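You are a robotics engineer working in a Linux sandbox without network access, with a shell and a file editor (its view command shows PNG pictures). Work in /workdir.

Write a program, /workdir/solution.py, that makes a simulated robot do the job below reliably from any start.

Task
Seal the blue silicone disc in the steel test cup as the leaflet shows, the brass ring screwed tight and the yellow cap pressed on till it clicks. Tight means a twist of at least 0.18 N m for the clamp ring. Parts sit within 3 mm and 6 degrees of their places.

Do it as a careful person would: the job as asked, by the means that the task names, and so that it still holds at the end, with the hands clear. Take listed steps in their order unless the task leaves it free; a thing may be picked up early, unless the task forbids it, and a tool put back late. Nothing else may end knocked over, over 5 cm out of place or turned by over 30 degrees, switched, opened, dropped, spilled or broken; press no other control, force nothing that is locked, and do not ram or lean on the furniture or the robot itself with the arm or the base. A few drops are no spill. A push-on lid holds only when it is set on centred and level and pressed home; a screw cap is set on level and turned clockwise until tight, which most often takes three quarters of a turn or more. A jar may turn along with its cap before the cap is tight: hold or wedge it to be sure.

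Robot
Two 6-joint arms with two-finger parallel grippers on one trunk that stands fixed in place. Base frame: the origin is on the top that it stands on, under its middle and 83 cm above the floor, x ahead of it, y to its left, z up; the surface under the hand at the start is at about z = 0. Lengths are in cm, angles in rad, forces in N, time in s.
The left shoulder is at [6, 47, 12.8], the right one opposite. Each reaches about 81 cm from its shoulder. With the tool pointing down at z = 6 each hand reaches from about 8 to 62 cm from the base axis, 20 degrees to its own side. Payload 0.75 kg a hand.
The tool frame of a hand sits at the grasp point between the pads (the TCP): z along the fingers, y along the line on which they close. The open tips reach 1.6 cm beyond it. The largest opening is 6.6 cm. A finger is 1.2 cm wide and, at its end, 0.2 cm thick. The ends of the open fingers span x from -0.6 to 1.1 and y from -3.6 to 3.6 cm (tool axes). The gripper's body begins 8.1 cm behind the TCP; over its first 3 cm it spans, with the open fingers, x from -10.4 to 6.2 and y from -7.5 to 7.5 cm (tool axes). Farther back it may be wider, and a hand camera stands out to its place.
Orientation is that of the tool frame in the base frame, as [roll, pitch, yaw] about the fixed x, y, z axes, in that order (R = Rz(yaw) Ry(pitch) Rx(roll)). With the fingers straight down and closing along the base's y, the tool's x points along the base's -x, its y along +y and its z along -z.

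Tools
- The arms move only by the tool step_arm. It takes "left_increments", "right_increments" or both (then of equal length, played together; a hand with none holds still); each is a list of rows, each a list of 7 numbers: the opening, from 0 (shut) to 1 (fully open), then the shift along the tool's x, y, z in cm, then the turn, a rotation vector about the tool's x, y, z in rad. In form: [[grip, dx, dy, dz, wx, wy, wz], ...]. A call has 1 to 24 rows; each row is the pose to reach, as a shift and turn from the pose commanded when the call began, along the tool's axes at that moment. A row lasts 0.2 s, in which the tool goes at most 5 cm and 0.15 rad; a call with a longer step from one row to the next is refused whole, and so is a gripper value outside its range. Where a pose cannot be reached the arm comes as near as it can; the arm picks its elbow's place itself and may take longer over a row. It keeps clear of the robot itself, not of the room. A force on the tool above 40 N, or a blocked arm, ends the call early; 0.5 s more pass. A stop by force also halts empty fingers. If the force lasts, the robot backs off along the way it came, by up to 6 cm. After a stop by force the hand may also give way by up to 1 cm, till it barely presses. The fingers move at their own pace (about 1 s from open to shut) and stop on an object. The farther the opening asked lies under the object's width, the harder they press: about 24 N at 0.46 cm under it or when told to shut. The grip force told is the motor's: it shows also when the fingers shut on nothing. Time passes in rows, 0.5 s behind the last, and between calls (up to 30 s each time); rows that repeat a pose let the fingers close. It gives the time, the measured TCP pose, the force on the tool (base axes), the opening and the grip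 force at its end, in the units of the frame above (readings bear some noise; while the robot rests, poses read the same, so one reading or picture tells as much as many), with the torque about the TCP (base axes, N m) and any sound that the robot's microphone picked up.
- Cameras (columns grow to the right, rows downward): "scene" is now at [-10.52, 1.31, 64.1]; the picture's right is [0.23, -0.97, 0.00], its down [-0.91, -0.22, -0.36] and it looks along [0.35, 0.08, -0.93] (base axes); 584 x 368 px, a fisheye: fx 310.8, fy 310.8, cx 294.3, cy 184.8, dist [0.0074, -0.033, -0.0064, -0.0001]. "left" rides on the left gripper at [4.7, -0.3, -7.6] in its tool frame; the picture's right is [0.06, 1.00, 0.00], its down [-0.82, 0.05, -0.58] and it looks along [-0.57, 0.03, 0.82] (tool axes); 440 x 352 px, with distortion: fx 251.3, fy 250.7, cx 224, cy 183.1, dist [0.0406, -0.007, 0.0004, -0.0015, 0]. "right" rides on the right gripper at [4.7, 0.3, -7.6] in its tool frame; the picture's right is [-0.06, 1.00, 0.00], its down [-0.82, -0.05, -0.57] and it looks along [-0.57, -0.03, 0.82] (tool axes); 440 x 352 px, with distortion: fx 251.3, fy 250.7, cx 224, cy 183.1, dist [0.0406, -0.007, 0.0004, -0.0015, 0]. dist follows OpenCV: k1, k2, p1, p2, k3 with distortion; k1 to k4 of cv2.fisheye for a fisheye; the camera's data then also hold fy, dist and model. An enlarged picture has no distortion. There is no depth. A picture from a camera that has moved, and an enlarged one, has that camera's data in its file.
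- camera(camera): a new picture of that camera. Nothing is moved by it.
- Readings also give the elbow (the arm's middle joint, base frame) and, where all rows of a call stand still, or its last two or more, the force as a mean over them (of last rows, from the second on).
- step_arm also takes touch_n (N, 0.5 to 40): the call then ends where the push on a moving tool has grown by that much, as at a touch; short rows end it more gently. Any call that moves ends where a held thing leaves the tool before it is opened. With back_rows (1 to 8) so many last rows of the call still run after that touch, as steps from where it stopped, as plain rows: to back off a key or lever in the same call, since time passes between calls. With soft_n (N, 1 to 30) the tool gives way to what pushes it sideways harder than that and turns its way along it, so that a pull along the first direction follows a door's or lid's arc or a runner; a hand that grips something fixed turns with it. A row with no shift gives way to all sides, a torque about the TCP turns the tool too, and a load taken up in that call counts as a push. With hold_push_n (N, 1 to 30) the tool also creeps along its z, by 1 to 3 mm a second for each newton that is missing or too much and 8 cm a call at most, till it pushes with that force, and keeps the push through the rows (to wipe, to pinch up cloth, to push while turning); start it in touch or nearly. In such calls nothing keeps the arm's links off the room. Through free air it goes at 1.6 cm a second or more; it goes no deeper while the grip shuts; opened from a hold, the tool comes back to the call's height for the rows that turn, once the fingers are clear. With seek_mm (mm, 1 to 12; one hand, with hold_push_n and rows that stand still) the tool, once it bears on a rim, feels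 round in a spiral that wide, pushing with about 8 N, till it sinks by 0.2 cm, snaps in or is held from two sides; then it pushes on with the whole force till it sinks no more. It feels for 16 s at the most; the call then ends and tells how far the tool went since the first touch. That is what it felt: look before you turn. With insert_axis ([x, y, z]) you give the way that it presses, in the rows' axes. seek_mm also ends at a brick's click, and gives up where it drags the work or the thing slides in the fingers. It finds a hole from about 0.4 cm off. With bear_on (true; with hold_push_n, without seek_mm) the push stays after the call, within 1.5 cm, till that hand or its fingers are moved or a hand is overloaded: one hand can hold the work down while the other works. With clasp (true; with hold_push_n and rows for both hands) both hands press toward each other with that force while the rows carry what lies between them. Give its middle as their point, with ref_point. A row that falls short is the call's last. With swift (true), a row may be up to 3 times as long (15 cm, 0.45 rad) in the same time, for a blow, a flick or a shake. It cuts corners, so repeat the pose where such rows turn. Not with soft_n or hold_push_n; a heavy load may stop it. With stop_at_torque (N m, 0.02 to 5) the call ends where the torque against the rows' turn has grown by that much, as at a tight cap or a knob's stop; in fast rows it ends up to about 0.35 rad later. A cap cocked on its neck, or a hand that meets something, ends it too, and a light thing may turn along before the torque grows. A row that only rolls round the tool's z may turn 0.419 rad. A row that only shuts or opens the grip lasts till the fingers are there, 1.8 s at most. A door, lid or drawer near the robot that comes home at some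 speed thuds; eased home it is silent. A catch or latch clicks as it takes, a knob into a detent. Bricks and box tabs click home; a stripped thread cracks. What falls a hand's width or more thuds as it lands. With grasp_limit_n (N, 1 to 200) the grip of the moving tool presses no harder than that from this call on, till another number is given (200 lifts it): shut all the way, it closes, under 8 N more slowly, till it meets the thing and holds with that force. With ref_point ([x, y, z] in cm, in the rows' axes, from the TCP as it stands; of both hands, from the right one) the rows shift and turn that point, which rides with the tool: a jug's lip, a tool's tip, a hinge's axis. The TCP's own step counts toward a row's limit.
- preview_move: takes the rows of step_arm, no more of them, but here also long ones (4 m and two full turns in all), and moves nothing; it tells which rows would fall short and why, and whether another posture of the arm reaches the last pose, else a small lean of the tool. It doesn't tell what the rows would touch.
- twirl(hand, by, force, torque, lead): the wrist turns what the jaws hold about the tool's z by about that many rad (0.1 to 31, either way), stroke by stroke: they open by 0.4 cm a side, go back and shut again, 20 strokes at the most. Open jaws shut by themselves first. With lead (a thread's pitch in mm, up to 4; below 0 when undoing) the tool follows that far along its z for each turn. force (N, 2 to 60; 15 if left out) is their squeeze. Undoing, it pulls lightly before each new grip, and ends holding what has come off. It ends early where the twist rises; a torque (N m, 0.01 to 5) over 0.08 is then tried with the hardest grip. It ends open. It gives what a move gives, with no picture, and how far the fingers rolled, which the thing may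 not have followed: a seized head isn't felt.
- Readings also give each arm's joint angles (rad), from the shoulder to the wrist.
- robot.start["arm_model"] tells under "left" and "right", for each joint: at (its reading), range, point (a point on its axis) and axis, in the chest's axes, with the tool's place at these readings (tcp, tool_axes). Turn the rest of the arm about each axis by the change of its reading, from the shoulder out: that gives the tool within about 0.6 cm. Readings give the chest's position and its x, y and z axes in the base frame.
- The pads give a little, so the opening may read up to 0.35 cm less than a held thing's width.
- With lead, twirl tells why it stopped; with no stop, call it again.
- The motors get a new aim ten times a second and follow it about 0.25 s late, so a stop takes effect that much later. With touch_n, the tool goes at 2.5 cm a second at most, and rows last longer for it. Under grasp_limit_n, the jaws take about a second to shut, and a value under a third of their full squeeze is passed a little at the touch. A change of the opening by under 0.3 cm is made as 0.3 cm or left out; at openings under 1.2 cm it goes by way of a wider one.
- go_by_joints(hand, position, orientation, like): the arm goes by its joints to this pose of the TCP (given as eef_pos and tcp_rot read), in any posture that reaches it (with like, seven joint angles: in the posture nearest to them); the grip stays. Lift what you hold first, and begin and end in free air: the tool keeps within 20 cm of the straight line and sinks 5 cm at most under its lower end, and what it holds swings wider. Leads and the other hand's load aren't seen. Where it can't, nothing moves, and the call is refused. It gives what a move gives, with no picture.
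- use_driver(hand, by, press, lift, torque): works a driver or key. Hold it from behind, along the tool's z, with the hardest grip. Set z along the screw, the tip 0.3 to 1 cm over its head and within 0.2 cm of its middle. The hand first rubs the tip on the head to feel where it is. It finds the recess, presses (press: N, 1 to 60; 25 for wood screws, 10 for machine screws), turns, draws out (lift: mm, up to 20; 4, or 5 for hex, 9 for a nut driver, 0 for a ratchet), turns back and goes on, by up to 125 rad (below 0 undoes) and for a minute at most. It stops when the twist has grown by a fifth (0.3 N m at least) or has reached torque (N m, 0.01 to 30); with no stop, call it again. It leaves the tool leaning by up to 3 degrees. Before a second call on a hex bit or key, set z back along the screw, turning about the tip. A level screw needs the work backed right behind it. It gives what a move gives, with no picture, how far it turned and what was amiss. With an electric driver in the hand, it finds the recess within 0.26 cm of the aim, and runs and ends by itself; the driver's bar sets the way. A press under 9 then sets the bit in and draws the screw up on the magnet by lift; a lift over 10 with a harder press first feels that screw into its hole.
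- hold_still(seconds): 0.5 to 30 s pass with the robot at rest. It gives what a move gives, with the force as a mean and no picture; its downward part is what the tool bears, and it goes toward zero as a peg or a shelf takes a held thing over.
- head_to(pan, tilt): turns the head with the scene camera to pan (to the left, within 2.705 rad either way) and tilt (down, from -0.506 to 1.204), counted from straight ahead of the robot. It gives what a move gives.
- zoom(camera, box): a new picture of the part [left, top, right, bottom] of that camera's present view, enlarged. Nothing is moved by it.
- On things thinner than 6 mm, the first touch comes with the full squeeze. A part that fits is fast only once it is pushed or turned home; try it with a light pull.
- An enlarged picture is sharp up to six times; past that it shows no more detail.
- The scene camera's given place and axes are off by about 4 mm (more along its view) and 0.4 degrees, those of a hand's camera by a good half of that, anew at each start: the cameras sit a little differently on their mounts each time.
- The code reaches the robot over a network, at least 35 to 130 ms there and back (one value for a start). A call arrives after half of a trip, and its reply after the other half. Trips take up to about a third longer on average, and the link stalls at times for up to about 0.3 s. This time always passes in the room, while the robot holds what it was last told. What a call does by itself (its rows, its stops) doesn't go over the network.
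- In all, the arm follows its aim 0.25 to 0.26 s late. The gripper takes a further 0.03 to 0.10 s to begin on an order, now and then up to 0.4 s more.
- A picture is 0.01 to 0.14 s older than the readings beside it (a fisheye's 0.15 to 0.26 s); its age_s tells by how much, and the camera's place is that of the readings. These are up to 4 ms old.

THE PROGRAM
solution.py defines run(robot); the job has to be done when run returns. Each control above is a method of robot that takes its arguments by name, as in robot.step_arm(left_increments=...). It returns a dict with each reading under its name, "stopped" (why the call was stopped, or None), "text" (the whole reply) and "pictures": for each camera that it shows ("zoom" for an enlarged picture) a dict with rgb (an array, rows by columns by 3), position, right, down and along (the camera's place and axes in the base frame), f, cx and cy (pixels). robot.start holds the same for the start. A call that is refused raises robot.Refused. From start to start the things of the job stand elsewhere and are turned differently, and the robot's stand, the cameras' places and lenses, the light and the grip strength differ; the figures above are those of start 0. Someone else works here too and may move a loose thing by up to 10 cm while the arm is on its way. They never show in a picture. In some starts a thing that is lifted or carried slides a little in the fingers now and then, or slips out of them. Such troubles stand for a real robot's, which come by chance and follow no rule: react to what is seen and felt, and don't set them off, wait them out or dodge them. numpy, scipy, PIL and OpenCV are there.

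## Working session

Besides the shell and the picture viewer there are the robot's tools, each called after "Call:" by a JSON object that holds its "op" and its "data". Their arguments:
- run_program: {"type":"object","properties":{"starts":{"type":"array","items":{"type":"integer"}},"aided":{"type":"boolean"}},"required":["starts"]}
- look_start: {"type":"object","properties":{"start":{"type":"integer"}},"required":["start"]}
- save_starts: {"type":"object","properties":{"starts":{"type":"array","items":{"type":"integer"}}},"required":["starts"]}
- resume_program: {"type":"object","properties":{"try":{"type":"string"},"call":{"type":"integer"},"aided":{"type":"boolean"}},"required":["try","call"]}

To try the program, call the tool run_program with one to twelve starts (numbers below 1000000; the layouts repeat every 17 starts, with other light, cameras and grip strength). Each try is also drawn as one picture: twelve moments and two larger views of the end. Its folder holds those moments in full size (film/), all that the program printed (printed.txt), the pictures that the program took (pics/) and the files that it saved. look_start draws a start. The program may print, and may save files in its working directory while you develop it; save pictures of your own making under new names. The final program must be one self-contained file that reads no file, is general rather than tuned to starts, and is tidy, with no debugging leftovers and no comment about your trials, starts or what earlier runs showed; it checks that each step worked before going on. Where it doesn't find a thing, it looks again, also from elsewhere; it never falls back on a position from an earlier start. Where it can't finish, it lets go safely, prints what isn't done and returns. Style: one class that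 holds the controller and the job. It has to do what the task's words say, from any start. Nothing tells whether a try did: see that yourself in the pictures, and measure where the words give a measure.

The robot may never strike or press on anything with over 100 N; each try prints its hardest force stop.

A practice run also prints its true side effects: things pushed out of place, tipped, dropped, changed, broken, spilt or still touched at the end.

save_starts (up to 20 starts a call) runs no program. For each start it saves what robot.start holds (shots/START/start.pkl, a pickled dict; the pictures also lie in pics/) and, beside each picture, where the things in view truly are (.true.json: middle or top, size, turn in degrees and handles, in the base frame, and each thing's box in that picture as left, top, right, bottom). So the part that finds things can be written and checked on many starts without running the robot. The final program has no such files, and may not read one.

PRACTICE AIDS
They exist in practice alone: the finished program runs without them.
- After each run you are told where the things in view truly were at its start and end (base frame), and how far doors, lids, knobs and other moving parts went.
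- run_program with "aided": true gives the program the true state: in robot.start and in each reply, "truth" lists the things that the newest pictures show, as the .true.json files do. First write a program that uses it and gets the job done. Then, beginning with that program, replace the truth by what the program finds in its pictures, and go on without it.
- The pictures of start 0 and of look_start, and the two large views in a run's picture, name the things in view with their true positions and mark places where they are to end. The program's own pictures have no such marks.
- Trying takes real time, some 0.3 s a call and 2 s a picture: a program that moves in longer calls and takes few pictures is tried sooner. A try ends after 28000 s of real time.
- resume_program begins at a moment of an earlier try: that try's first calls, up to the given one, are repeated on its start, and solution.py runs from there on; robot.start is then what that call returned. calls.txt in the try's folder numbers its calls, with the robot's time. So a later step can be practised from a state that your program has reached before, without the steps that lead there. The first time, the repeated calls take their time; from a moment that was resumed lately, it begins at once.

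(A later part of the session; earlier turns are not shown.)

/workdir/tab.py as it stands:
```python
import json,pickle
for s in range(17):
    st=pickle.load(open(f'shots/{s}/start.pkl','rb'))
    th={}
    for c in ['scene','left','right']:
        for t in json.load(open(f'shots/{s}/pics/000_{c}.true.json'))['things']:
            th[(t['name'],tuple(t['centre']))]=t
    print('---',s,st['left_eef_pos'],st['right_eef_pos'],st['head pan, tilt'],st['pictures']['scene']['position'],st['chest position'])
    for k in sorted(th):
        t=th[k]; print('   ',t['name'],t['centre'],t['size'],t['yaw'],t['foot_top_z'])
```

View /workdir/pics/all0.png

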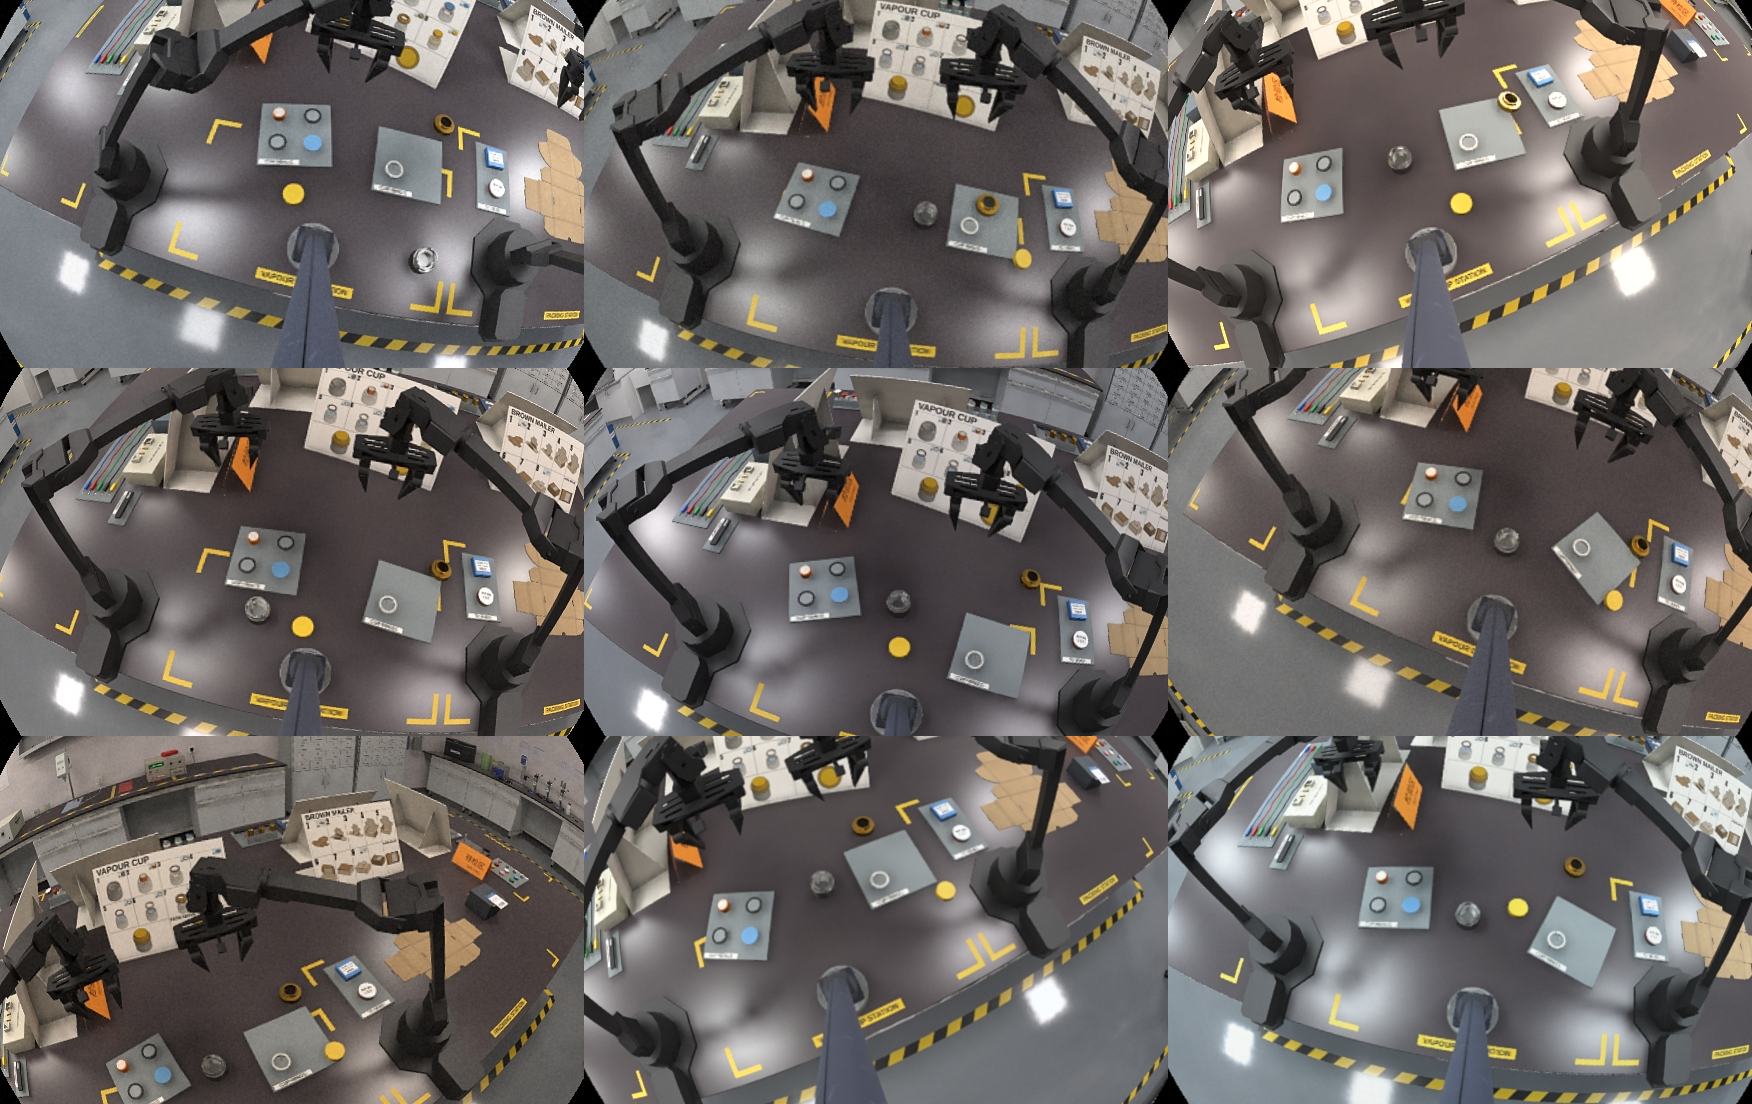

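View /workdir/pics/all1.png

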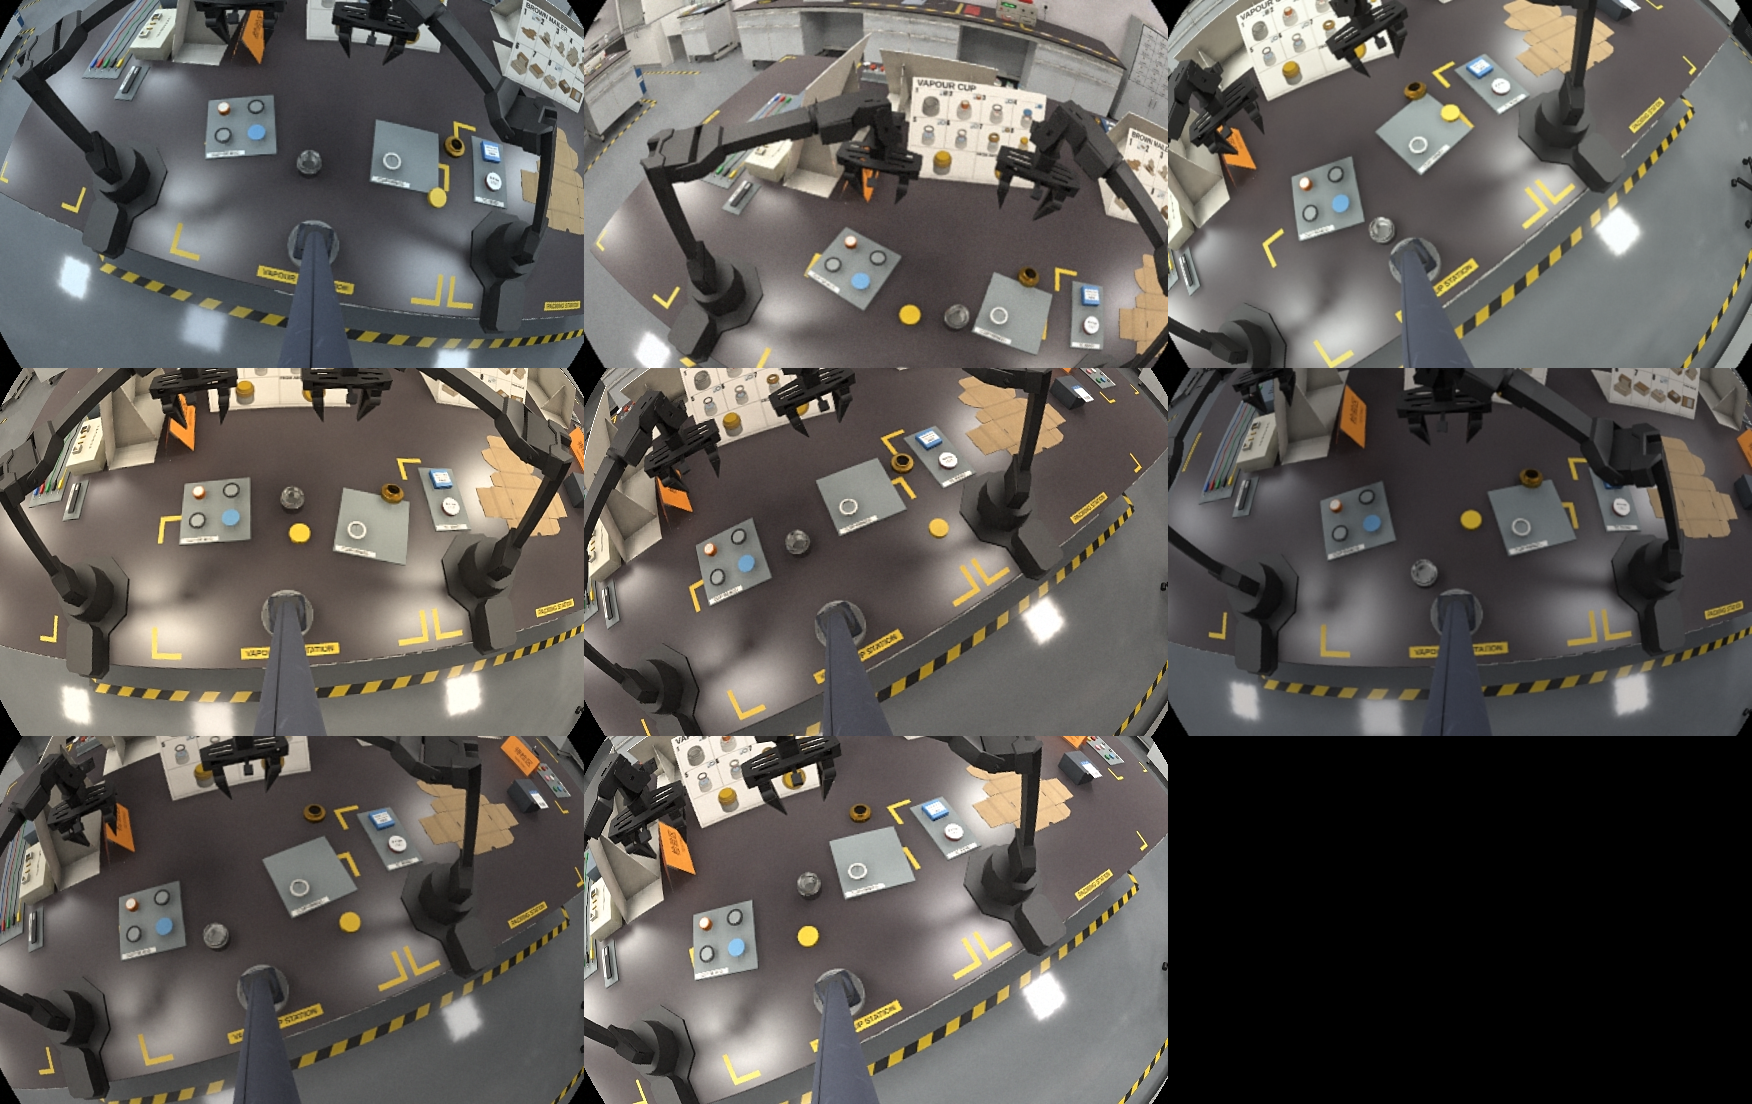

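```bash
cd /workdir; cat > solution.py <<'E'
import numpy as np, cv2
from scipy.spatial.transform import Rotation as Rot
def run(robot):
    r=robot.start
    def proj(p,P):
        d=np.array(P)-p['position']; v=np.array([d@p['right'],d@p['down'],d@p['along']])
        if p.get('model')=='fisheye':
            th=np.arctan2(np.hypot(v[0],v[1]),v[2]); k=p['dist']
            td=th*(1+k[0]*th**2+k[1]*th**4+k[2]*th**6+k[3]*th**8); n=np.hypot(v[0],v[1])
            return p['cx']+p['f']*td*v[0]/n,p['cy']+p['fy']*td*v[1]/n
    truth=r['truth']
    print(type(truth), truth)
    rows=lambda s:[[1,0,s*3*i,0,0,0,0] for i in range(1,9)]
    r=robot.step_arm(left_increments=rows(1),right_increments=rows(-1))
    print(r['text']); print(r.keys(), r['pictures'].keys())
    r=robot.head_to(pan=0,tilt=0.6)
    print(r['text']); print(r.keys(), r['pictures'].keys())
    r=robot.camera(camera='scene'); p=r['pictures']['scene']
    u,v=proj(p,[70,-1.5,13])
    for box in [(u-90,v-70,u+90,v+70),(u-85,v-60,u+5,v),(u-5,v-60,u+85,v),(u-85,v-20,u+5,v+50),(u-5,v-20,u+85,v+50)]:
        z=robot.zoom(camera='scene',box=[int(b) for b in box]); print(z['text'], {k:(v if k!='rgb' else v.shape) for k,v in z['pictures']['zoom'].items()})
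    robot.head_to(pan=0,tilt=1.2)
    r=robot.camera(camera='scene'); p=r['pictures']['scene']
    for t in r['truth']:
        if t['name'] in('test cup','clamp ring','dust cap','slip ring','flat gasket','silicone disc','desiccant capsule'):
            u,v=proj(p,t['centre'])
            z=robot.zoom(camera='scene',box=[int(u-30),int(v-20),int(u+30),int(v+20)]); print(t['name'])
E
```

```text
(no output)
```

Call:
{"op": "run_program", "data": {"starts": [12], "aided": true}}

```text
start 12: the program ran to its end; ended at 8 s after 18 calls; force stops 0; side effects: fw chart is still touched; picture: runs/002_start12/film.png
truly, at the start (base frame, cm): test cup middle [26.6, -2.7, 2.2], turned -9.0 degrees; desiccant capsule middle [30.9, 19.7, 1.8], turned -89.0 degrees; flat gasket middle [23.4, 19.7, 1.7], turned -89.0 degrees; silicone disc middle [23.4, 11.7, 1.7], turned -89.0 degrees; flat gasket middle [30.9, 11.7, 1.7], turned -89.0 degrees; slip ring middle [18.1, -16.6, 2.0], turned -106.0 degrees; clamp ring middle [27.9, -27.3, 1.8], turned -119.0 degrees; dust cap middle [18.7, -3.8, 0.6], turned -39.0 degrees; parts board middle [26.4, 15.7, 0.9], turned -89.0 degrees; parts board middle [19.9, -21.3, 0.9], turned -106.0 degrees; table sign middle [54.0, 28.0, 5.5], turned -174.0 degrees; sealed pad case middle [32.2, -42.5, 1.6], turned -86.0 degrees; sealed button tin middle [23.5, -42.5, 1.7], turned -97.0 degrees; parts board middle [27.0, -42.5, 0.4], turned -90.0 degrees; leaflet middle [70.4, -1.5, 13.3], turned -92.0 degrees
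truly, at the end (base frame, cm): test cup middle [26.6, -2.7, 2.2], turned -9.0 degrees; desiccant capsule middle [30.9, 19.7, 1.8], turned -89.0 degrees; flat gasket middle [23.4, 19.7, 1.7], turned -89.0 degrees; silicone disc middle [23.4, 11.7, 1.7], turned -89.0 degrees; flat gasket middle [30.9, 11.7, 1.7], turned -89.0 degrees; slip ring middle [18.1, -16.6, 2.0], turned -106.0 degrees; clamp ring middle [27.9, -27.3, 1.8], turned -119.0 degrees; dust cap middle [18.7, -3.8, 0.6], turned -39.0 degrees; sealed pad case middle [32.2, -42.5, 1.6], turned -86.0 degrees; sealed button tin middle [23.5, -42.5, 1.7], turned -97.0 degrees; parts board middle [27.0, -42.5, 0.4], turned -90.0 degrees; table sign middle [54.0, 28.0, 5.5], turned -174.0 degrees; parts board middle [19.9, -21.3, 0.9], turned -106.0 degrees; rubber strip middle [35.0, 60.0, 1.9], turned 180.0 degrees; parts board middle [26.4, 15.7, 0.9], turned -89.0 degrees; parts board middle [35.0, 60.5, 0.8], turned 180.0 degrees
s: [33.02, -36.8, 24.16]
right_tcp_rot: [-3.133, -0.019, -3.135]
right_force: [6.9, 3.8, 3.2]
right_wrist_torque: [-0.14, 0.04, -0.07]
right_opening: 6.59
right_finger_force: 0.0
right_joint angles: [0.361, -0.218, 0.0, 1.763, -0.002, 1.618, 0.354]
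right_elbow: [5.4, -47.21, 43.39]
chest position: [-0.01, -0.01, 12.8]
chest axes: [[1.0, 0.0, 0.0], [0.0, 1.0, 0.0], [0.0, 0.0, 1.0]]
head pan, tilt: [0.0, 0.6]
dict_keys(['stopped', 'text', 'time', 'left_eef_pos', 'left_tcp_rot', 'left_force', 'left_wrist_torque', 'left_opening', 'left_finger_force', 'left_joint angles', 'left_elbow', 'right_eef_pos', 'right_tcp_rot', 'right_force', 'right_wrist_torque', 'right_opening', 'right_finger_force', 'right_joint angles', 'right_elbow', 'chest position', 'chest axes', 'head pan, tilt', 'truth', 'pictures']) dict_keys([])
3.09 times; it has an f, cx and cy of its own {'position': array([-7.06,  0.  , 68.61]), 'right': array([-1.e-04, -1.e+00,  0.e+00]), 'down': array([-5.643e-01,  1.000e-04, -8.256e-01]), 'along': array([ 8.256e-01, -1.000e-04, -5.643e-01]), 'f': 959.0, 'cx': 275.7, 'cy': 267.6, 'age_s': 0.24, 'rgb': (584, 584, 3)}
6.30 times; it has an f, cx and cy of its own {'position': array([-7.06,  0.  , 68.61]), 'right': array([-1.e-04, -1.e+00,  0.e+00]), 'down': array([-5.643e-01,  1.000e-04, -8.256e-01]), 'along': array([ 8.256e-01, -1.000e-04, -5.643e-01]), 'f': 1956.8, 'cx': 521.8, 'cy': 440.4, 'age_s': 0.224, 'rgb': (584, 584, 3)}
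6.25 times; it has an f, cx and cy of its own {'position': array([-7.06,  0.  , 68.61]), 'right': array([-1.e-04, -1.e+00,  0.e+00]), 'down': array([-5.643e-01,  1.000e-04, -8.256e-01]), 'along': array([ 8.256e-01, -1.000e-04, -5.643e-01]), 'f': 1942.3, 'cx': 1.6, 'cy': 440.2, 'age_s': 0.237, 'rgb': (584, 584, 3)}
6.29 times; it has an f, cx and cy of its own {'position': array([-7.06,  0.  , 68.61]), 'right': array([-1.e-04, -1.e+00,  0.e+00]), 'down': array([-5.643e-01,  1.000e-04, -8.256e-01]), 'along': array([ 8.256e-01, -1.000e-04, -5.643e-01]), 'f': 1953.9, 'cx': 521.8, 'cy': 146.9, 'age_s': 0.211, 'rgb': (584, 584, 3)}
6.24 times; it has an f, cx and cy of its own {'position': array([-7.06,  0.  , 68.61]), 'right': array([-1.e-04, -1.e+00,  0.e+00]), 'down': array([-5.643e-01,  1.000e-04, -8.256e-01]), 'along': array([ 8.256e-01, -1.000e-04, -5.643e-01]), 'f': 1939.4, 'cx': 1.5, 'cy': 147.1, 'age_s': 0.228, 'rgb': (584, 584, 3)}
test cup
desiccant capsule
flat gasket
silicone disc
flat gasket
slip ring
clamp ring
dust cap
```

```bash
cd /workdir; ls runs/002_start12 runs/002_start12/*/; cat runs/002_start12/calls.txt; head -c 6000 runs/002_start12/printed.txt | tail -c 3000
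```

```text
runs/002_start12:
calls.txt
film
film.png
pics
printed.txt
solution.py

runs/002_start12/film/:
00_0s.png
01_0s.png
02_4s.png
03_4s.png
04_4s.png
05_4s.png
06_6s.png
07_6s.png
08_6s.png
09_6s.png
10_8s.png
11_8s.png

runs/002_start12/pics/:
000_left.json
000_left.png
000_right.json
000_right.png
000_scene.json
000_scene.png
003_scene.json
003_scene.png
004_zoom.json
004_zoom.png
005_zoom.json
005_zoom.png
006_zoom.json
006_zoom.png
007_zoom.json
007_zoom.png
008_zoom.json
008_zoom.png
010_scene.json
010_scene.png
011_zoom.json
011_zoom.png
012_zoom.json
012_zoom.png
013_zoom.json
013_zoom.png
014_zoom.json
014_zoom.png
015_zoom.json
015_zoom.png
016_zoom.json
016_zoom.png
017_zoom.json
017_zoom.png
018_zoom.json
018_zoom.png
1 2.2 s step_arm
2 3.8 s head_to
3 4.0 s camera
4 4.1 s zoom
5 4.3 s zoom
6 4.4 s zoom
7 4.6 s zoom
8 4.7 s zoom
9 6.3 s head_to
10 6.4 s camera
11 6.6 s zoom
12 6.8 s zoom
13 6.9 s zoom
14 7.1 s zoom
15 7.2 s zoom
16 7.4 s zoom
17 7.6 s zoom
18 7.7 s zoom
t angles', 'left_elbow', 'right_eef_pos', 'right_tcp_rot', 'right_force', 'right_wrist_torque', 'right_opening', 'right_finger_force', 'right_joint angles', 'right_elbow', "left joints allow a turn about the tool's z of", "right joints allow a turn about the tool's z of", 'chest position', 'chest axes', 'head pan, tilt', 'truth', 'pictures']) dict_keys([])
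time: 3.8
left_eef_pos: [32.97, 36.76, 24.52]
left_tcp_rot: [3.136, -0.016, 3.126]
left_force: [5.5, -3.7, 3.2]
left_wrist_torque: [0.17, 0.0, -0.02]
left_opening: 6.59
left_finger_force: 0.0
left_joint angles: [0.361, -0.223, 0.0, 1.756, 0.002, 1.625, 0.346]
left_elbow: [5.2, 47.3, 43.42]
right_eef_pos: [33.02, -36.8, 24.16]
right_tcp_rot: [-3.133, -0.019, -3.135]
right_force: [6.9, 3.8, 3.2]
right_wrist_torque: [-0.14, 0.04, -0.07]
right_opening: 6.59
right_finger_force: 0.0
right_joint angles: [0.361, -0.218, 0.0, 1.763, -0.002, 1.618, 0.354]
right_elbow: [5.4, -47.21, 43.39]
chest position: [-0.01, -0.01, 12.8]
chest axes: [[1.0, 0.0, 0.0], [0.0, 1.0, 0.0], [0.0, 0.0, 1.0]]
head pan, tilt: [0.0, 0.6]
dict_keys(['stopped', 'text', 'time', 'left_eef_pos', 'left_tcp_rot', 'left_force', 'left_wrist_torque', 'left_opening', 'left_finger_force', 'left_joint angles', 'left_elbow', 'right_eef_pos', 'right_tcp_rot', 'right_force', 'right_wrist_torque', 'right_opening', 'right_finger_force', 'right_joint angles', 'right_elbow', 'chest position', 'chest axes', 'head pan, tilt', 'truth', 'pictures']) dict_keys([])
3.09 times; it has an f, cx and cy of its own {'position': array([-7.06,  0.  , 68.61]), 'right': array([-1.e-04, -1.e+00,  0.e+00]), 'down': array([-5.643e-01,  1.000e-04, -8.256e-01]), 'along': array([ 8.256e-01, -1.000e-04, -5.643e-01]), 'f': 959.0, 'cx': 275.7, 'cy': 267.6, 'age_s': 0.24, 'rgb': (584, 584, 3)}
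6.30 times; it has an f, cx and cy of its own {'position': array([-7.06,  0.  , 68.61]), 'right': array([-1.e-04, -1.e+00,  0.e+00]), 'down': array([-5.643e-01,  1.000e-04, -8.256e-01]), 'along': array([ 8.256e-01, -1.000e-04, -5.643e-01]), 'f': 1956.8, 'cx': 521.8, 'cy': 440.4, 'age_s': 0.224, 'rgb': (584, 584, 3)}
6.25 times; it has an f, cx and cy of its own {'position': array([-7.06,  0.  , 68.61]), 'right': array([-1.e-04, -1.e+00,  0.e+00]), 'down': array([-5.643e-01,  1.000e-04, -8.256e-01]), 'along': array([ 8.256e-01, -1.000e-04, -5.643e-01]), 'f': 1942.3, 'cx': 1.6, 'cy': 440.2, 'age_s': 0.237, 'rgb': (584, 584, 3)}
6.29 times; it has an f, cx and cy of its own {'position': array([-7.06,  0.  , 68.61]), 'right': array([-1.e-04, -1.e+00,  0.e+00]), 'down': array([-5.643e-01,  1.000e-04, -8.256e-01]), 'along': array([ 8.256e-01, -1.000e-04, -5.643e-01]), 'f': 1953.9, 'cx': 521.8, 'cy': 146.9, 'age_s': 0.211, 'rgb': (584, 584, 3)}
6.24 times; it has an f, cx and cy of its own {'position': array([-7.06,  0.  , 68.61]), 'right': array([-1.e-04, -1.e+00,  0.e+00]), 'down': array([-5.643e-01,  1.000e-04, -8.256e-01]), 'along': array([ 8.256e-01, -1.000e-04, -5.643e-01]), 'f': 193
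```

View /workdir/runs/002_start12/film.png

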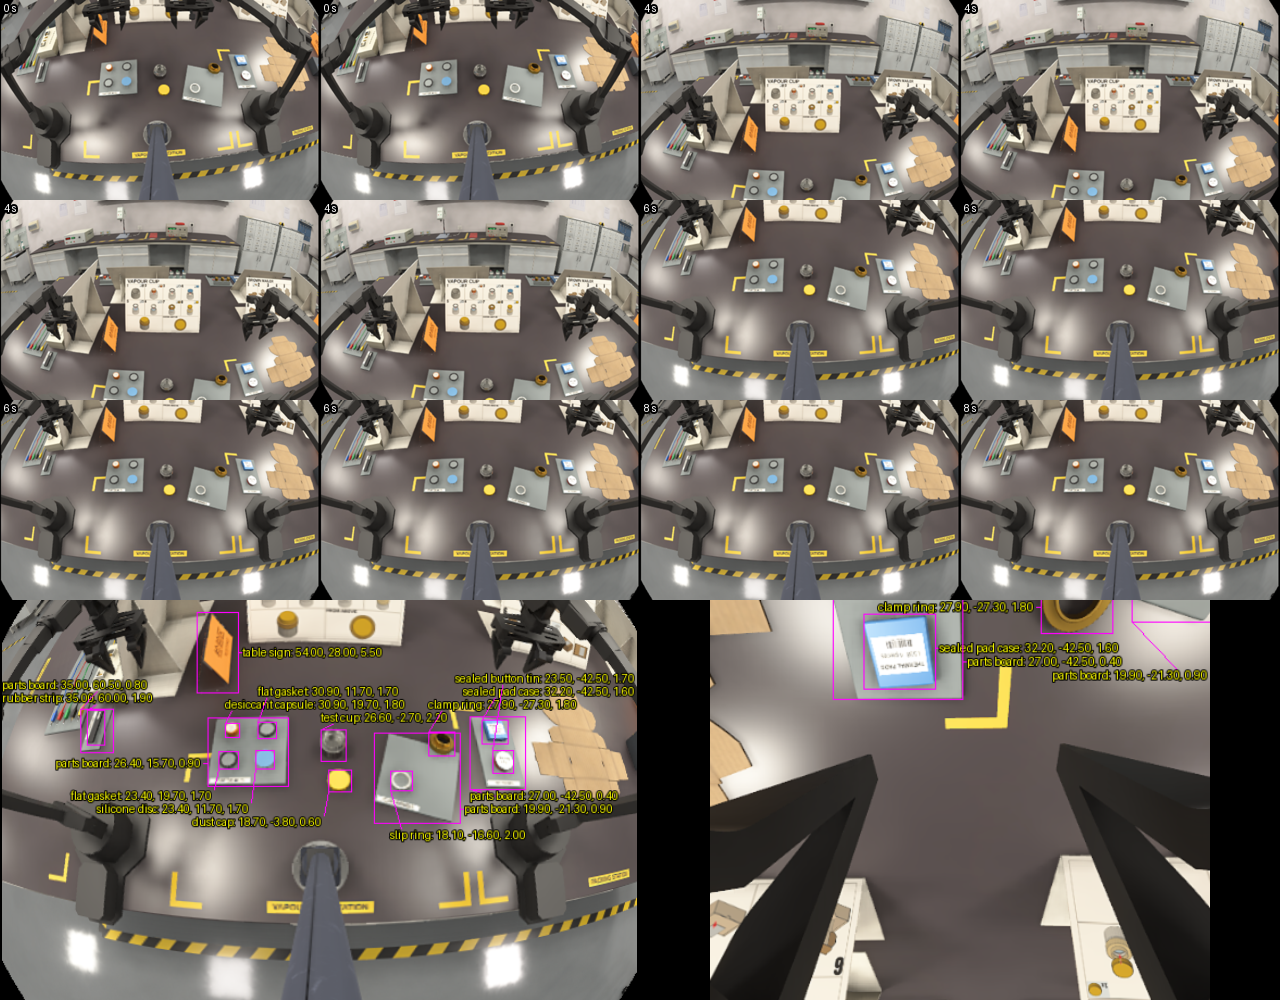

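```bash
cd /workdir; cat > mont.py <<'E'
import sys
from PIL import Image, ImageDraw
def mont(files,out,cols=3,scale=1.0):
    ims=[Image.open(f).convert('RGB') for f in files]
    ims=[i.resize((int(i.width*scale),int(i.height*scale)),Image.LANCZOS) for i in ims]
    w=max(i.width for i in ims);h=max(i.height for i in ims)
    rows=(len(ims)+cols-1)//cols
    m=Image.new('RGB',(w*min(cols,len(ims)),h*rows))
    d=ImageDraw.Draw(m)
    for k,i in enumerate(ims):
        m.paste(i,((k%cols)*w,(k//cols)*h)); d.text(((k%cols)*w+3,(k//cols)*h+3),files[k].split('/')[-1][:-4],fill=(255,0,255))
    m.save(out)
if __name__=='__main__':
    mont(sys.argv[4:],sys.argv[1],int(sys.argv[2]),float(sys.argv[3]))
E
P=runs/002_start12/pics; python3 mont.py pics/a.png 2 1.3 $P/00[5-8]_zoom.png;  python3 mont.py pics/b.png 4 0.75 $P/01[1-8]_zoom.png
```

```text
(no output)
```

View /workdir/pics/a.png

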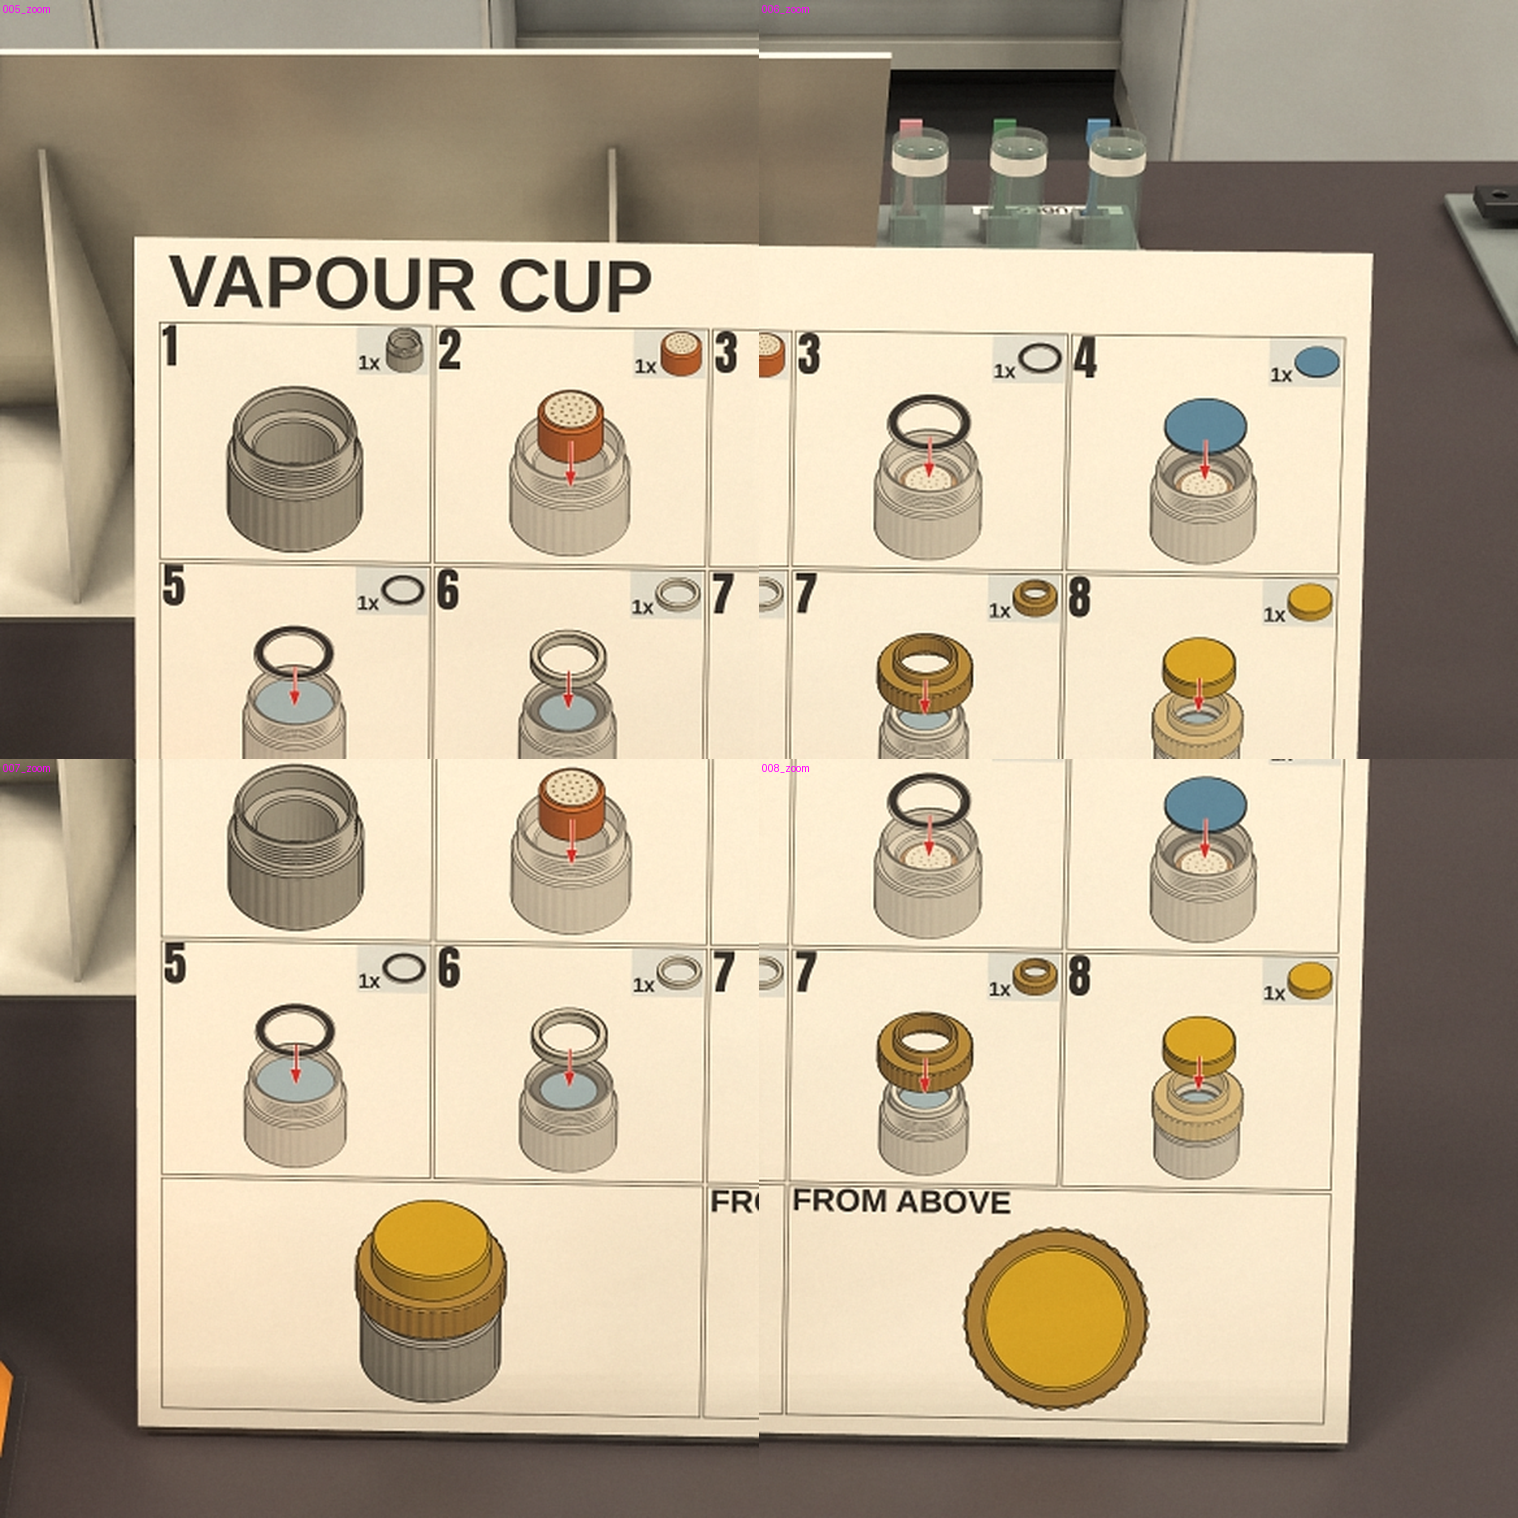

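View /workdir/pics/b.png

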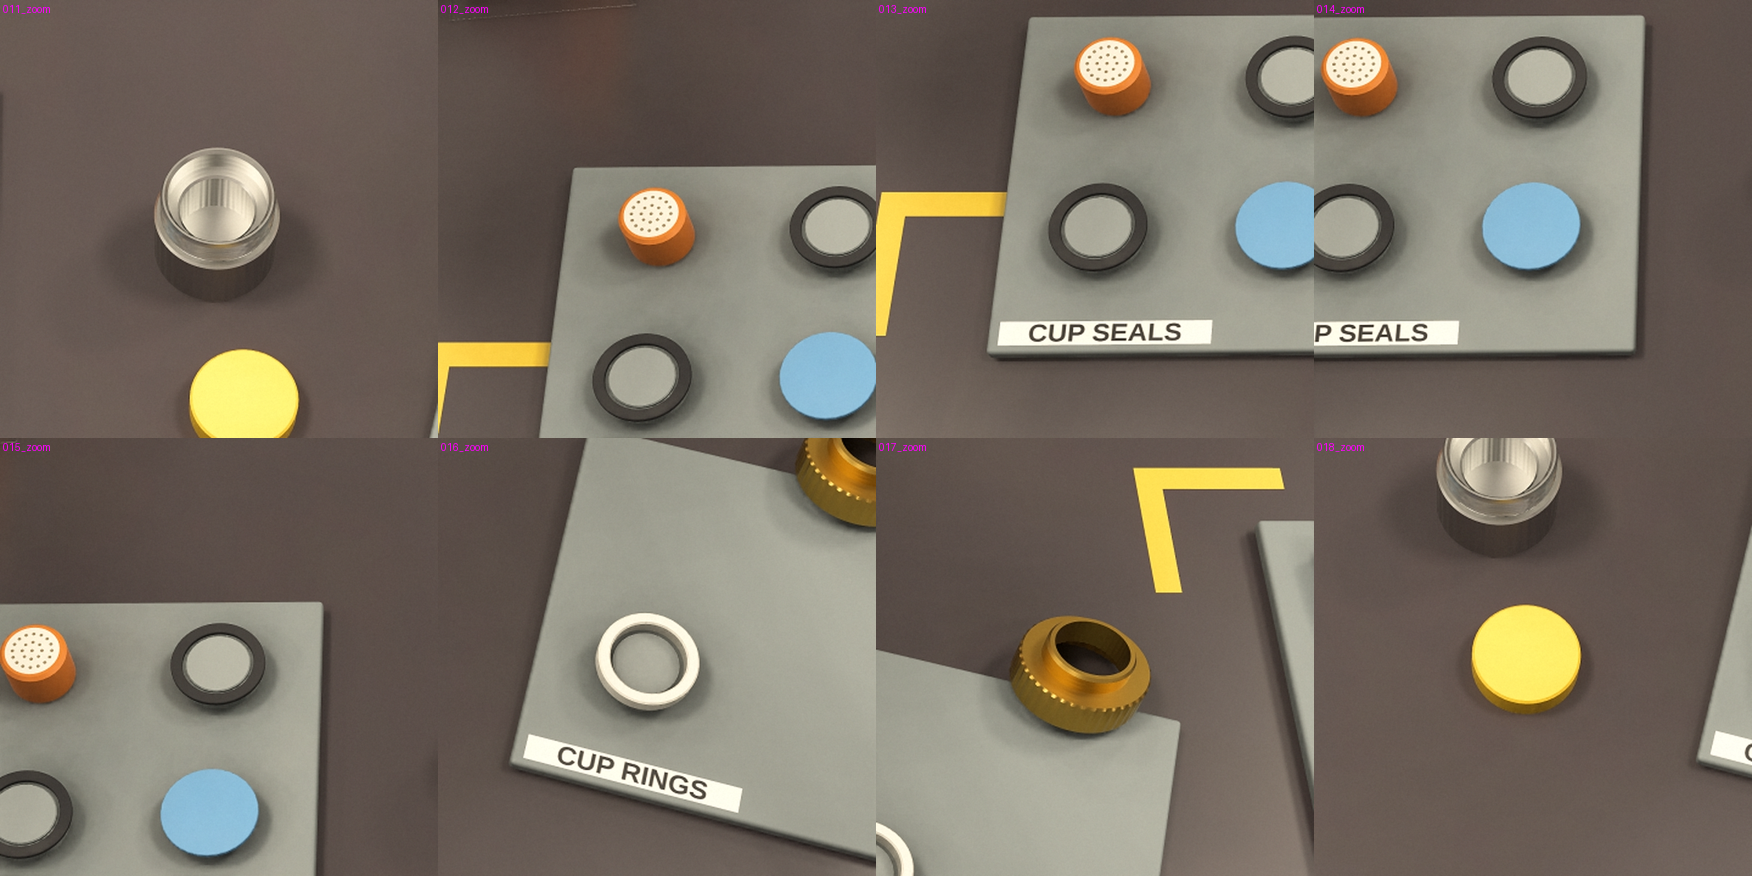

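```bash
cd /workdir
cat > base.py <<'E'
import numpy as np, cv2, pickle
from scipy.spatial.transform import Rotation as Rot
DOWN=np.diag([-1.,1,-1])
def Rz(a): return Rot.from_rotvec([0,0,a]).as_matrix()
def proj(p,P):
    d=np.array(P)-p['position']; v=np.array([d@p['right'],d@p['down'],d@p['along']])
    if p.get('model')=='fisheye':
        th=np.arctan2(np.hypot(v[0],v[1]),v[2]); k=p['dist']
        td=th*(1+k[0]*th**2+k[1]*th**4+k[2]*th**6+k[3]*th**8); n=np.hypot(v[0],v[1])
        return p['cx']+p['f']*td*v[0]/n,p['cy']+p['fy']*td*v[1]/n
    return p['cx']+p['f']*v[0]/v[2],p['cy']+p['f']*v[1]/v[2]
class B:
    def __init__(s,robot):
        s.robot=robot; s.r=robot.start; s.log=[]; s.grip={'left':1.,'right':1.}
        s.cmd={h:s.pose(h) for h in s.grip}; s.n=0
        s.truth={}; s.note(s.r,'start',{})
    def note(s,r,name,kw):
        s.r=r if 'left_eef_pos' in r else s.r
        for t in r.get('truth',[]) or []:
            s.truth[t['name']]=t
        s.log.append(dict(n=s.n,name=name,kw=kw,cmd=dict(s.cmd),r={k:v for k,v in r.items() if k!='pictures'},pics={c:{k:v for k,v in p.items() if k!='rgb'} for c,p in r.get('pictures',{}).items()}))
    def call(s,name,**kw):
        r=getattr(s.robot,name)(**kw); s.n+=1; s.note(r,name,kw); return r
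    def pose(s,h):
        return np.array(s.r[h+'_eef_pos'],float),Rot.from_euler('xyz',s.r[h+'_tcp_rot']).as_matrix()
    def rel(s,h,dp,dw=(0,0,0),grip=None,step=3.,hold=0,**kw):
        """shift dp and turn dw in base axes of the commanded pose"""
        if grip is not None: s.grip[h]=grip
        dp=np.array(dp,float);dw=np.array(dw,float)
        n=max(1,int(np.ceil(max(np.linalg.norm(dp)/step,np.linalg.norm(dw)/0.14))))
        while n>0:
            m=min(n,24-hold); p,R=s.cmd[h]
            rows=[[s.grip[h],*(R.T@dp*i/n),*(R.T@dw*i/n)] for i in range(1,m+1)]
            if m==n: rows+=[rows[-1]]*hold
            s.cmd[h]=(p+dp*m/n,Rot.from_rotvec(dw*m/n).as_matrix()@R)
            r=s.call('step_arm',**{h+'_increments':[[float(x) for x in w] for w in rows]},**kw)
            if r['stopped']: print('stopped',r['stopped']); s.cmd[h]=s.pose(h); break
            dp=dp*(1-m/n);dw=dw*(1-m/n); n-=m
        return r
    def to(s,h,p,R=DOWN,**kw):
        p0,R0=s.cmd[h]
        return s.rel(h,np.array(p)-p0,Rot.from_matrix(R@R0.T).as_rotvec(),**kw)
    def show(s,h,tag=''):
        p,R=s.pose(h);c,Rc=s.cmd[h]
        print(s.n,tag,'pos',p.round(2),'err',(p-c).round(2),'rot',np.degrees(Rot.from_matrix(R@Rc.T).as_rotvec()).round(2),'F',s.r[h+'_force'],'T',s.r[h+'_wrist_torque'],'op',s.r[h+'_opening'],s.r[h+'_finger_force'])
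    def zoomat(s,cam,P,half,pic=None):
        pic=pic or s.call('camera',camera=cam)['pictures'][cam]
        u,v=proj(pic,P); H,W=pic['rgb'].shape[:2]
        u=np.clip(u,half,W-half);v=np.clip(v,half,H-half)
        return s.call('zoom',camera=cam,box=[int(u-half),int(v-half),int(u+half),int(v+half)])
    def save(s): pickle.dump(s.log,open('log.pkl','wb'))
E
cat > e1.py <<'E'
def run(robot):
    b=B(robot)
    b.call('head_to',pan=0,tilt=1.1)
    b.to('right',[25,-30,25])
    h='left'
    for P in [(30.9,11.7,1.7),(23.4,11.7,1.7),(26.6,-2.7,4.4)]:
        for dz in (10,4):
            b.to(h,np.array(P)+[0,0,dz]); b.show(h)
            print(b.r['text']) if dz==10 and P[0]>30 else None
            b.zoomat(h,P,90)
        b.zoomat('scene',b.pose(h)[0]+[0,0,8],60)
        b.rel(h,[0,0,6])
    b.to(h,[26.6,-2.7,10])
    for ax in range(3):
        for sg in (1,-1,1):
            for i in range(6):
                d=np.zeros(3);d[ax]=0.2*sg
                b.rel(h,d); b.show(h,f'ax{ax} {sg}')
    b.call('hold_still',seconds=2); b.show(h)
    b.call('hold_still',seconds=5); b.show(h)
    b.save()
E
cat base.py e1.py > solution.py
```

```text
(no output)
```

Call:
{"op": "run_program", "data": {"starts": [12], "aided": true}}

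```text
start 12: the program ran to its end; ended at 73 s after 86 calls; force stops 0; side effects: none; picture: runs/003_start12/film.png
truly, at the start (base frame, cm): test cup middle [26.6, -2.7, 2.2], turned -9.0 degrees; desiccant capsule middle [30.9, 19.7, 1.8], turned -89.0 degrees; flat gasket middle [23.4, 19.7, 1.7], turned -89.0 degrees; silicone disc middle [23.4, 11.7, 1.7], turned -89.0 degrees; flat gasket middle [30.9, 11.7, 1.7], turned -89.0 degrees; slip ring middle [18.1, -16.6, 2.0], turned -106.0 degrees; clamp ring middle [27.9, -27.3, 1.8], turned -119.0 degrees; dust cap middle [18.7, -3.8, 0.6], turned -39.0 degrees; parts board middle [26.4, 15.7, 0.9], turned -89.0 degrees; parts board middle [19.9, -21.3, 0.9], turned -106.0 degrees; table sign middle [54.0, 28.0, 5.5], turned -174.0 degrees; sealed pad case middle [32.2, -42.5, 1.6], turned -86.0 degrees; sealed button tin middle [23.5, -42.5, 1.7], turned -97.0 degrees; parts board middle [27.0, -42.5, 0.4], turned -90.0 degrees; leaflet middle [70.4, -1.5, 13.3], turned -92.0 degrees
truly, at the end (base frame, cm): test cup middle [26.6, -2.7, 2.2], turned -9.0 degrees; desiccant capsule middle [30.9, 19.7, 1.8], turned -89.0 degrees; flat gasket middle [23.4, 19.7, 1.7], turned -89.0 degrees; silicone disc middle [23.4, 11.7, 1.7], turned -89.0 degrees; flat gasket middle [30.9, 11.7, 1.7], turned -89.0 degrees; slip ring middle [18.1, -16.6, 2.0], turned -106.0 degrees; clamp ring middle [27.9, -27.3, 1.8], turned -119.0 degrees; dust cap middle [18.7, -3.8, 0.6], turned -39.0 degrees; parts board middle [26.4, 15.7, 0.9], turned -89.0 degrees; parts board middle [19.9, -21.3, 0.9], turned -106.0 degrees; sealed button tin middle [23.5, -42.5, 1.7], turned -97.0 degrees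; sealed pad case middle [32.2, -42.5, 1.6], turned -86.0 degrees; parts board middle [27.0, -42.5, 0.4], turned -90.0 degrees; table sign middle [54.0, 28.0, 5.5], turned -174.0 degrees; leaflet middle [70.4, -1.5, 13.3], turned -92.0 degrees
truly, parts that move: sixth island drawer slides from 0 (shut) to 360 (open) mm: 0 at the start, 0 to 0 on the way, 0 at the end
[ 1.41  0.17 -0.21] F [2.4, -7.3, -3.0] T [-0.1, -0.03, 0.08] op 6.59 0.1
69 ax2 1 pos [27.64 -1.45  9.31] err [-0.16  0.05 -1.29] rot [ 1.47  0.17 -0.21] F [2.3, -4.2, -2.9] T [-0.11, -0.04, 0.09] op 6.59 0.1
70 ax2 1 pos [27.64 -1.43  9.58] err [-0.16  0.07 -1.22] rot [ 1.58  0.28 -0.21] F [-1.7, 2.1, -5.1] T [-0.11, -0.08, 0.05] op 6.59 0.1
71 ax2 1 pos [27.66 -1.45  9.77] err [-0.14  0.05 -1.23] rot [ 1.58  0.29 -0.1 ] F [-1.1, 2.5, -4.6] T [-0.11, -0.06, 0.1] op 6.59 0.1
72 ax2 1 pos [27.65 -1.4   9.81] err [-0.15  0.1  -1.39] rot [ 1.7   0.29 -0.1 ] F [0.3, -1.8, -4.1] T [-0.11, -0.01, 0.03] op 6.59 0.0
73 ax2 -1 pos [27.64 -1.41  9.86] err [-0.16  0.09 -1.14] rot [ 1.58  0.29 -0.1 ] F [2.2, -2.5, -1.8] T [0.06, 0.03, 0.0] op 6.59 0.1
74 ax2 -1 pos [27.73 -1.58  9.87] err [-0.07 -0.08 -0.93] rot [ 1.18  0.11 -0.09] F [4.9, -12.8, 0.3] T [0.08, 0.01, 0.08] op 6.59 0.1
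75 ax2 -1 pos [27.74 -1.59  9.89] err [-0.06 -0.09 -0.71] rot [ 1.12  0.11 -0.09] F [3.5, -9.2, 0.9] T [0.11, 0.09, 0.05] op 6.59 0.0
76 ax2 -1 pos [27.79 -1.72  9.9 ] err [-0.01 -0.22 -0.5 ] rot [ 0.78 -0.12 -0.09] F [4.4, -13.0, 1.7] T [0.14, 0.09, 0.09] op 6.59 0.0
77 ax2 -1 pos [27.81 -1.7   9.72] err [ 0.01 -0.2  -0.48] rot [ 0.72 -0.12 -0.09] F [6.0, -12.0, 0.8] T [0.11, 0.04, 0.05] op 6.59 0.0
78 ax2 -1 pos [27.81 -1.71  9.51] err [ 0.01 -0.21 -0.49] rot [ 0.61 -0.17 -0.09] F [4.7, -11.4, 2.8] T [0.11, 0.08, 0.06] op 6.59 0.1
79 ax2 1 pos [27.76 -1.63  9.41] err [-0.04 -0.13 -0.79] rot [ 0.78 -0.12 -0.09] F [5.3, -11.1, 0.5] T [-0.07, -0.01, 0.02] op 6.59 0.1
80 ax2 1 pos [27.74 -1.55  9.43] err [-0.06 -0.05 -0.97] rot [ 1.01 -0.   -0.09] F [2.0, -6.1, -1.1] T [-0.09, -0.05, 0.06] op 6.59 0.1
81 ax2 1 pos [27.7  -1.42  9.46] err [-0.1   0.08 -1.14] rot [ 1.41  0.17 -0.09] F [1.7, -3.7, -2.6] T [-0.06, -0.02, 0.05] op 6.59 0.1
82 ax2 1 pos [27.65 -1.33  9.49] err [-0.15  0.17 -1.31] rot [ 1.7   0.29 -0.1 ] F [-0.8, 0.7, -5.2] T [-0.08, -0.02, 0.08] op 6.59 0.0
83 ax2 1 pos [27.66 -1.28  9.69] err [-0.14  0.22 -1.31] rot [ 1.7   0.29 -0.1 ] F [-1.9, 1.8, -5.2] T [-0.09, 0.0, 0.07] op 6.59 0.0
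84 ax2 1 pos [27.64 -1.31  9.78] err [-0.16  0.19 -1.42] rot [ 1.7   0.29 -0.1 ] F [-1.0, 1.3, -5.4] T [-0.09, -0.03, 0.07] op 6.59 0.1
85  pos [27.67 -1.3   9.88] err [-0.13  0.2  -1.32] rot [ 1.58  0.29 -0.1 ] F [-0.3, 1.2, -4.9] T [-0.11, -0.06, 0.05] op 6.59 0.0
86  pos [27.7  -1.37 10.09] err [-0.1   0.13 -1.11] rot [ 1.41  0.23 -0.09] F [-0.2, 0.3, -3.3] T [-0.1, -0.05, 0.07] op 6.59 0.2
```

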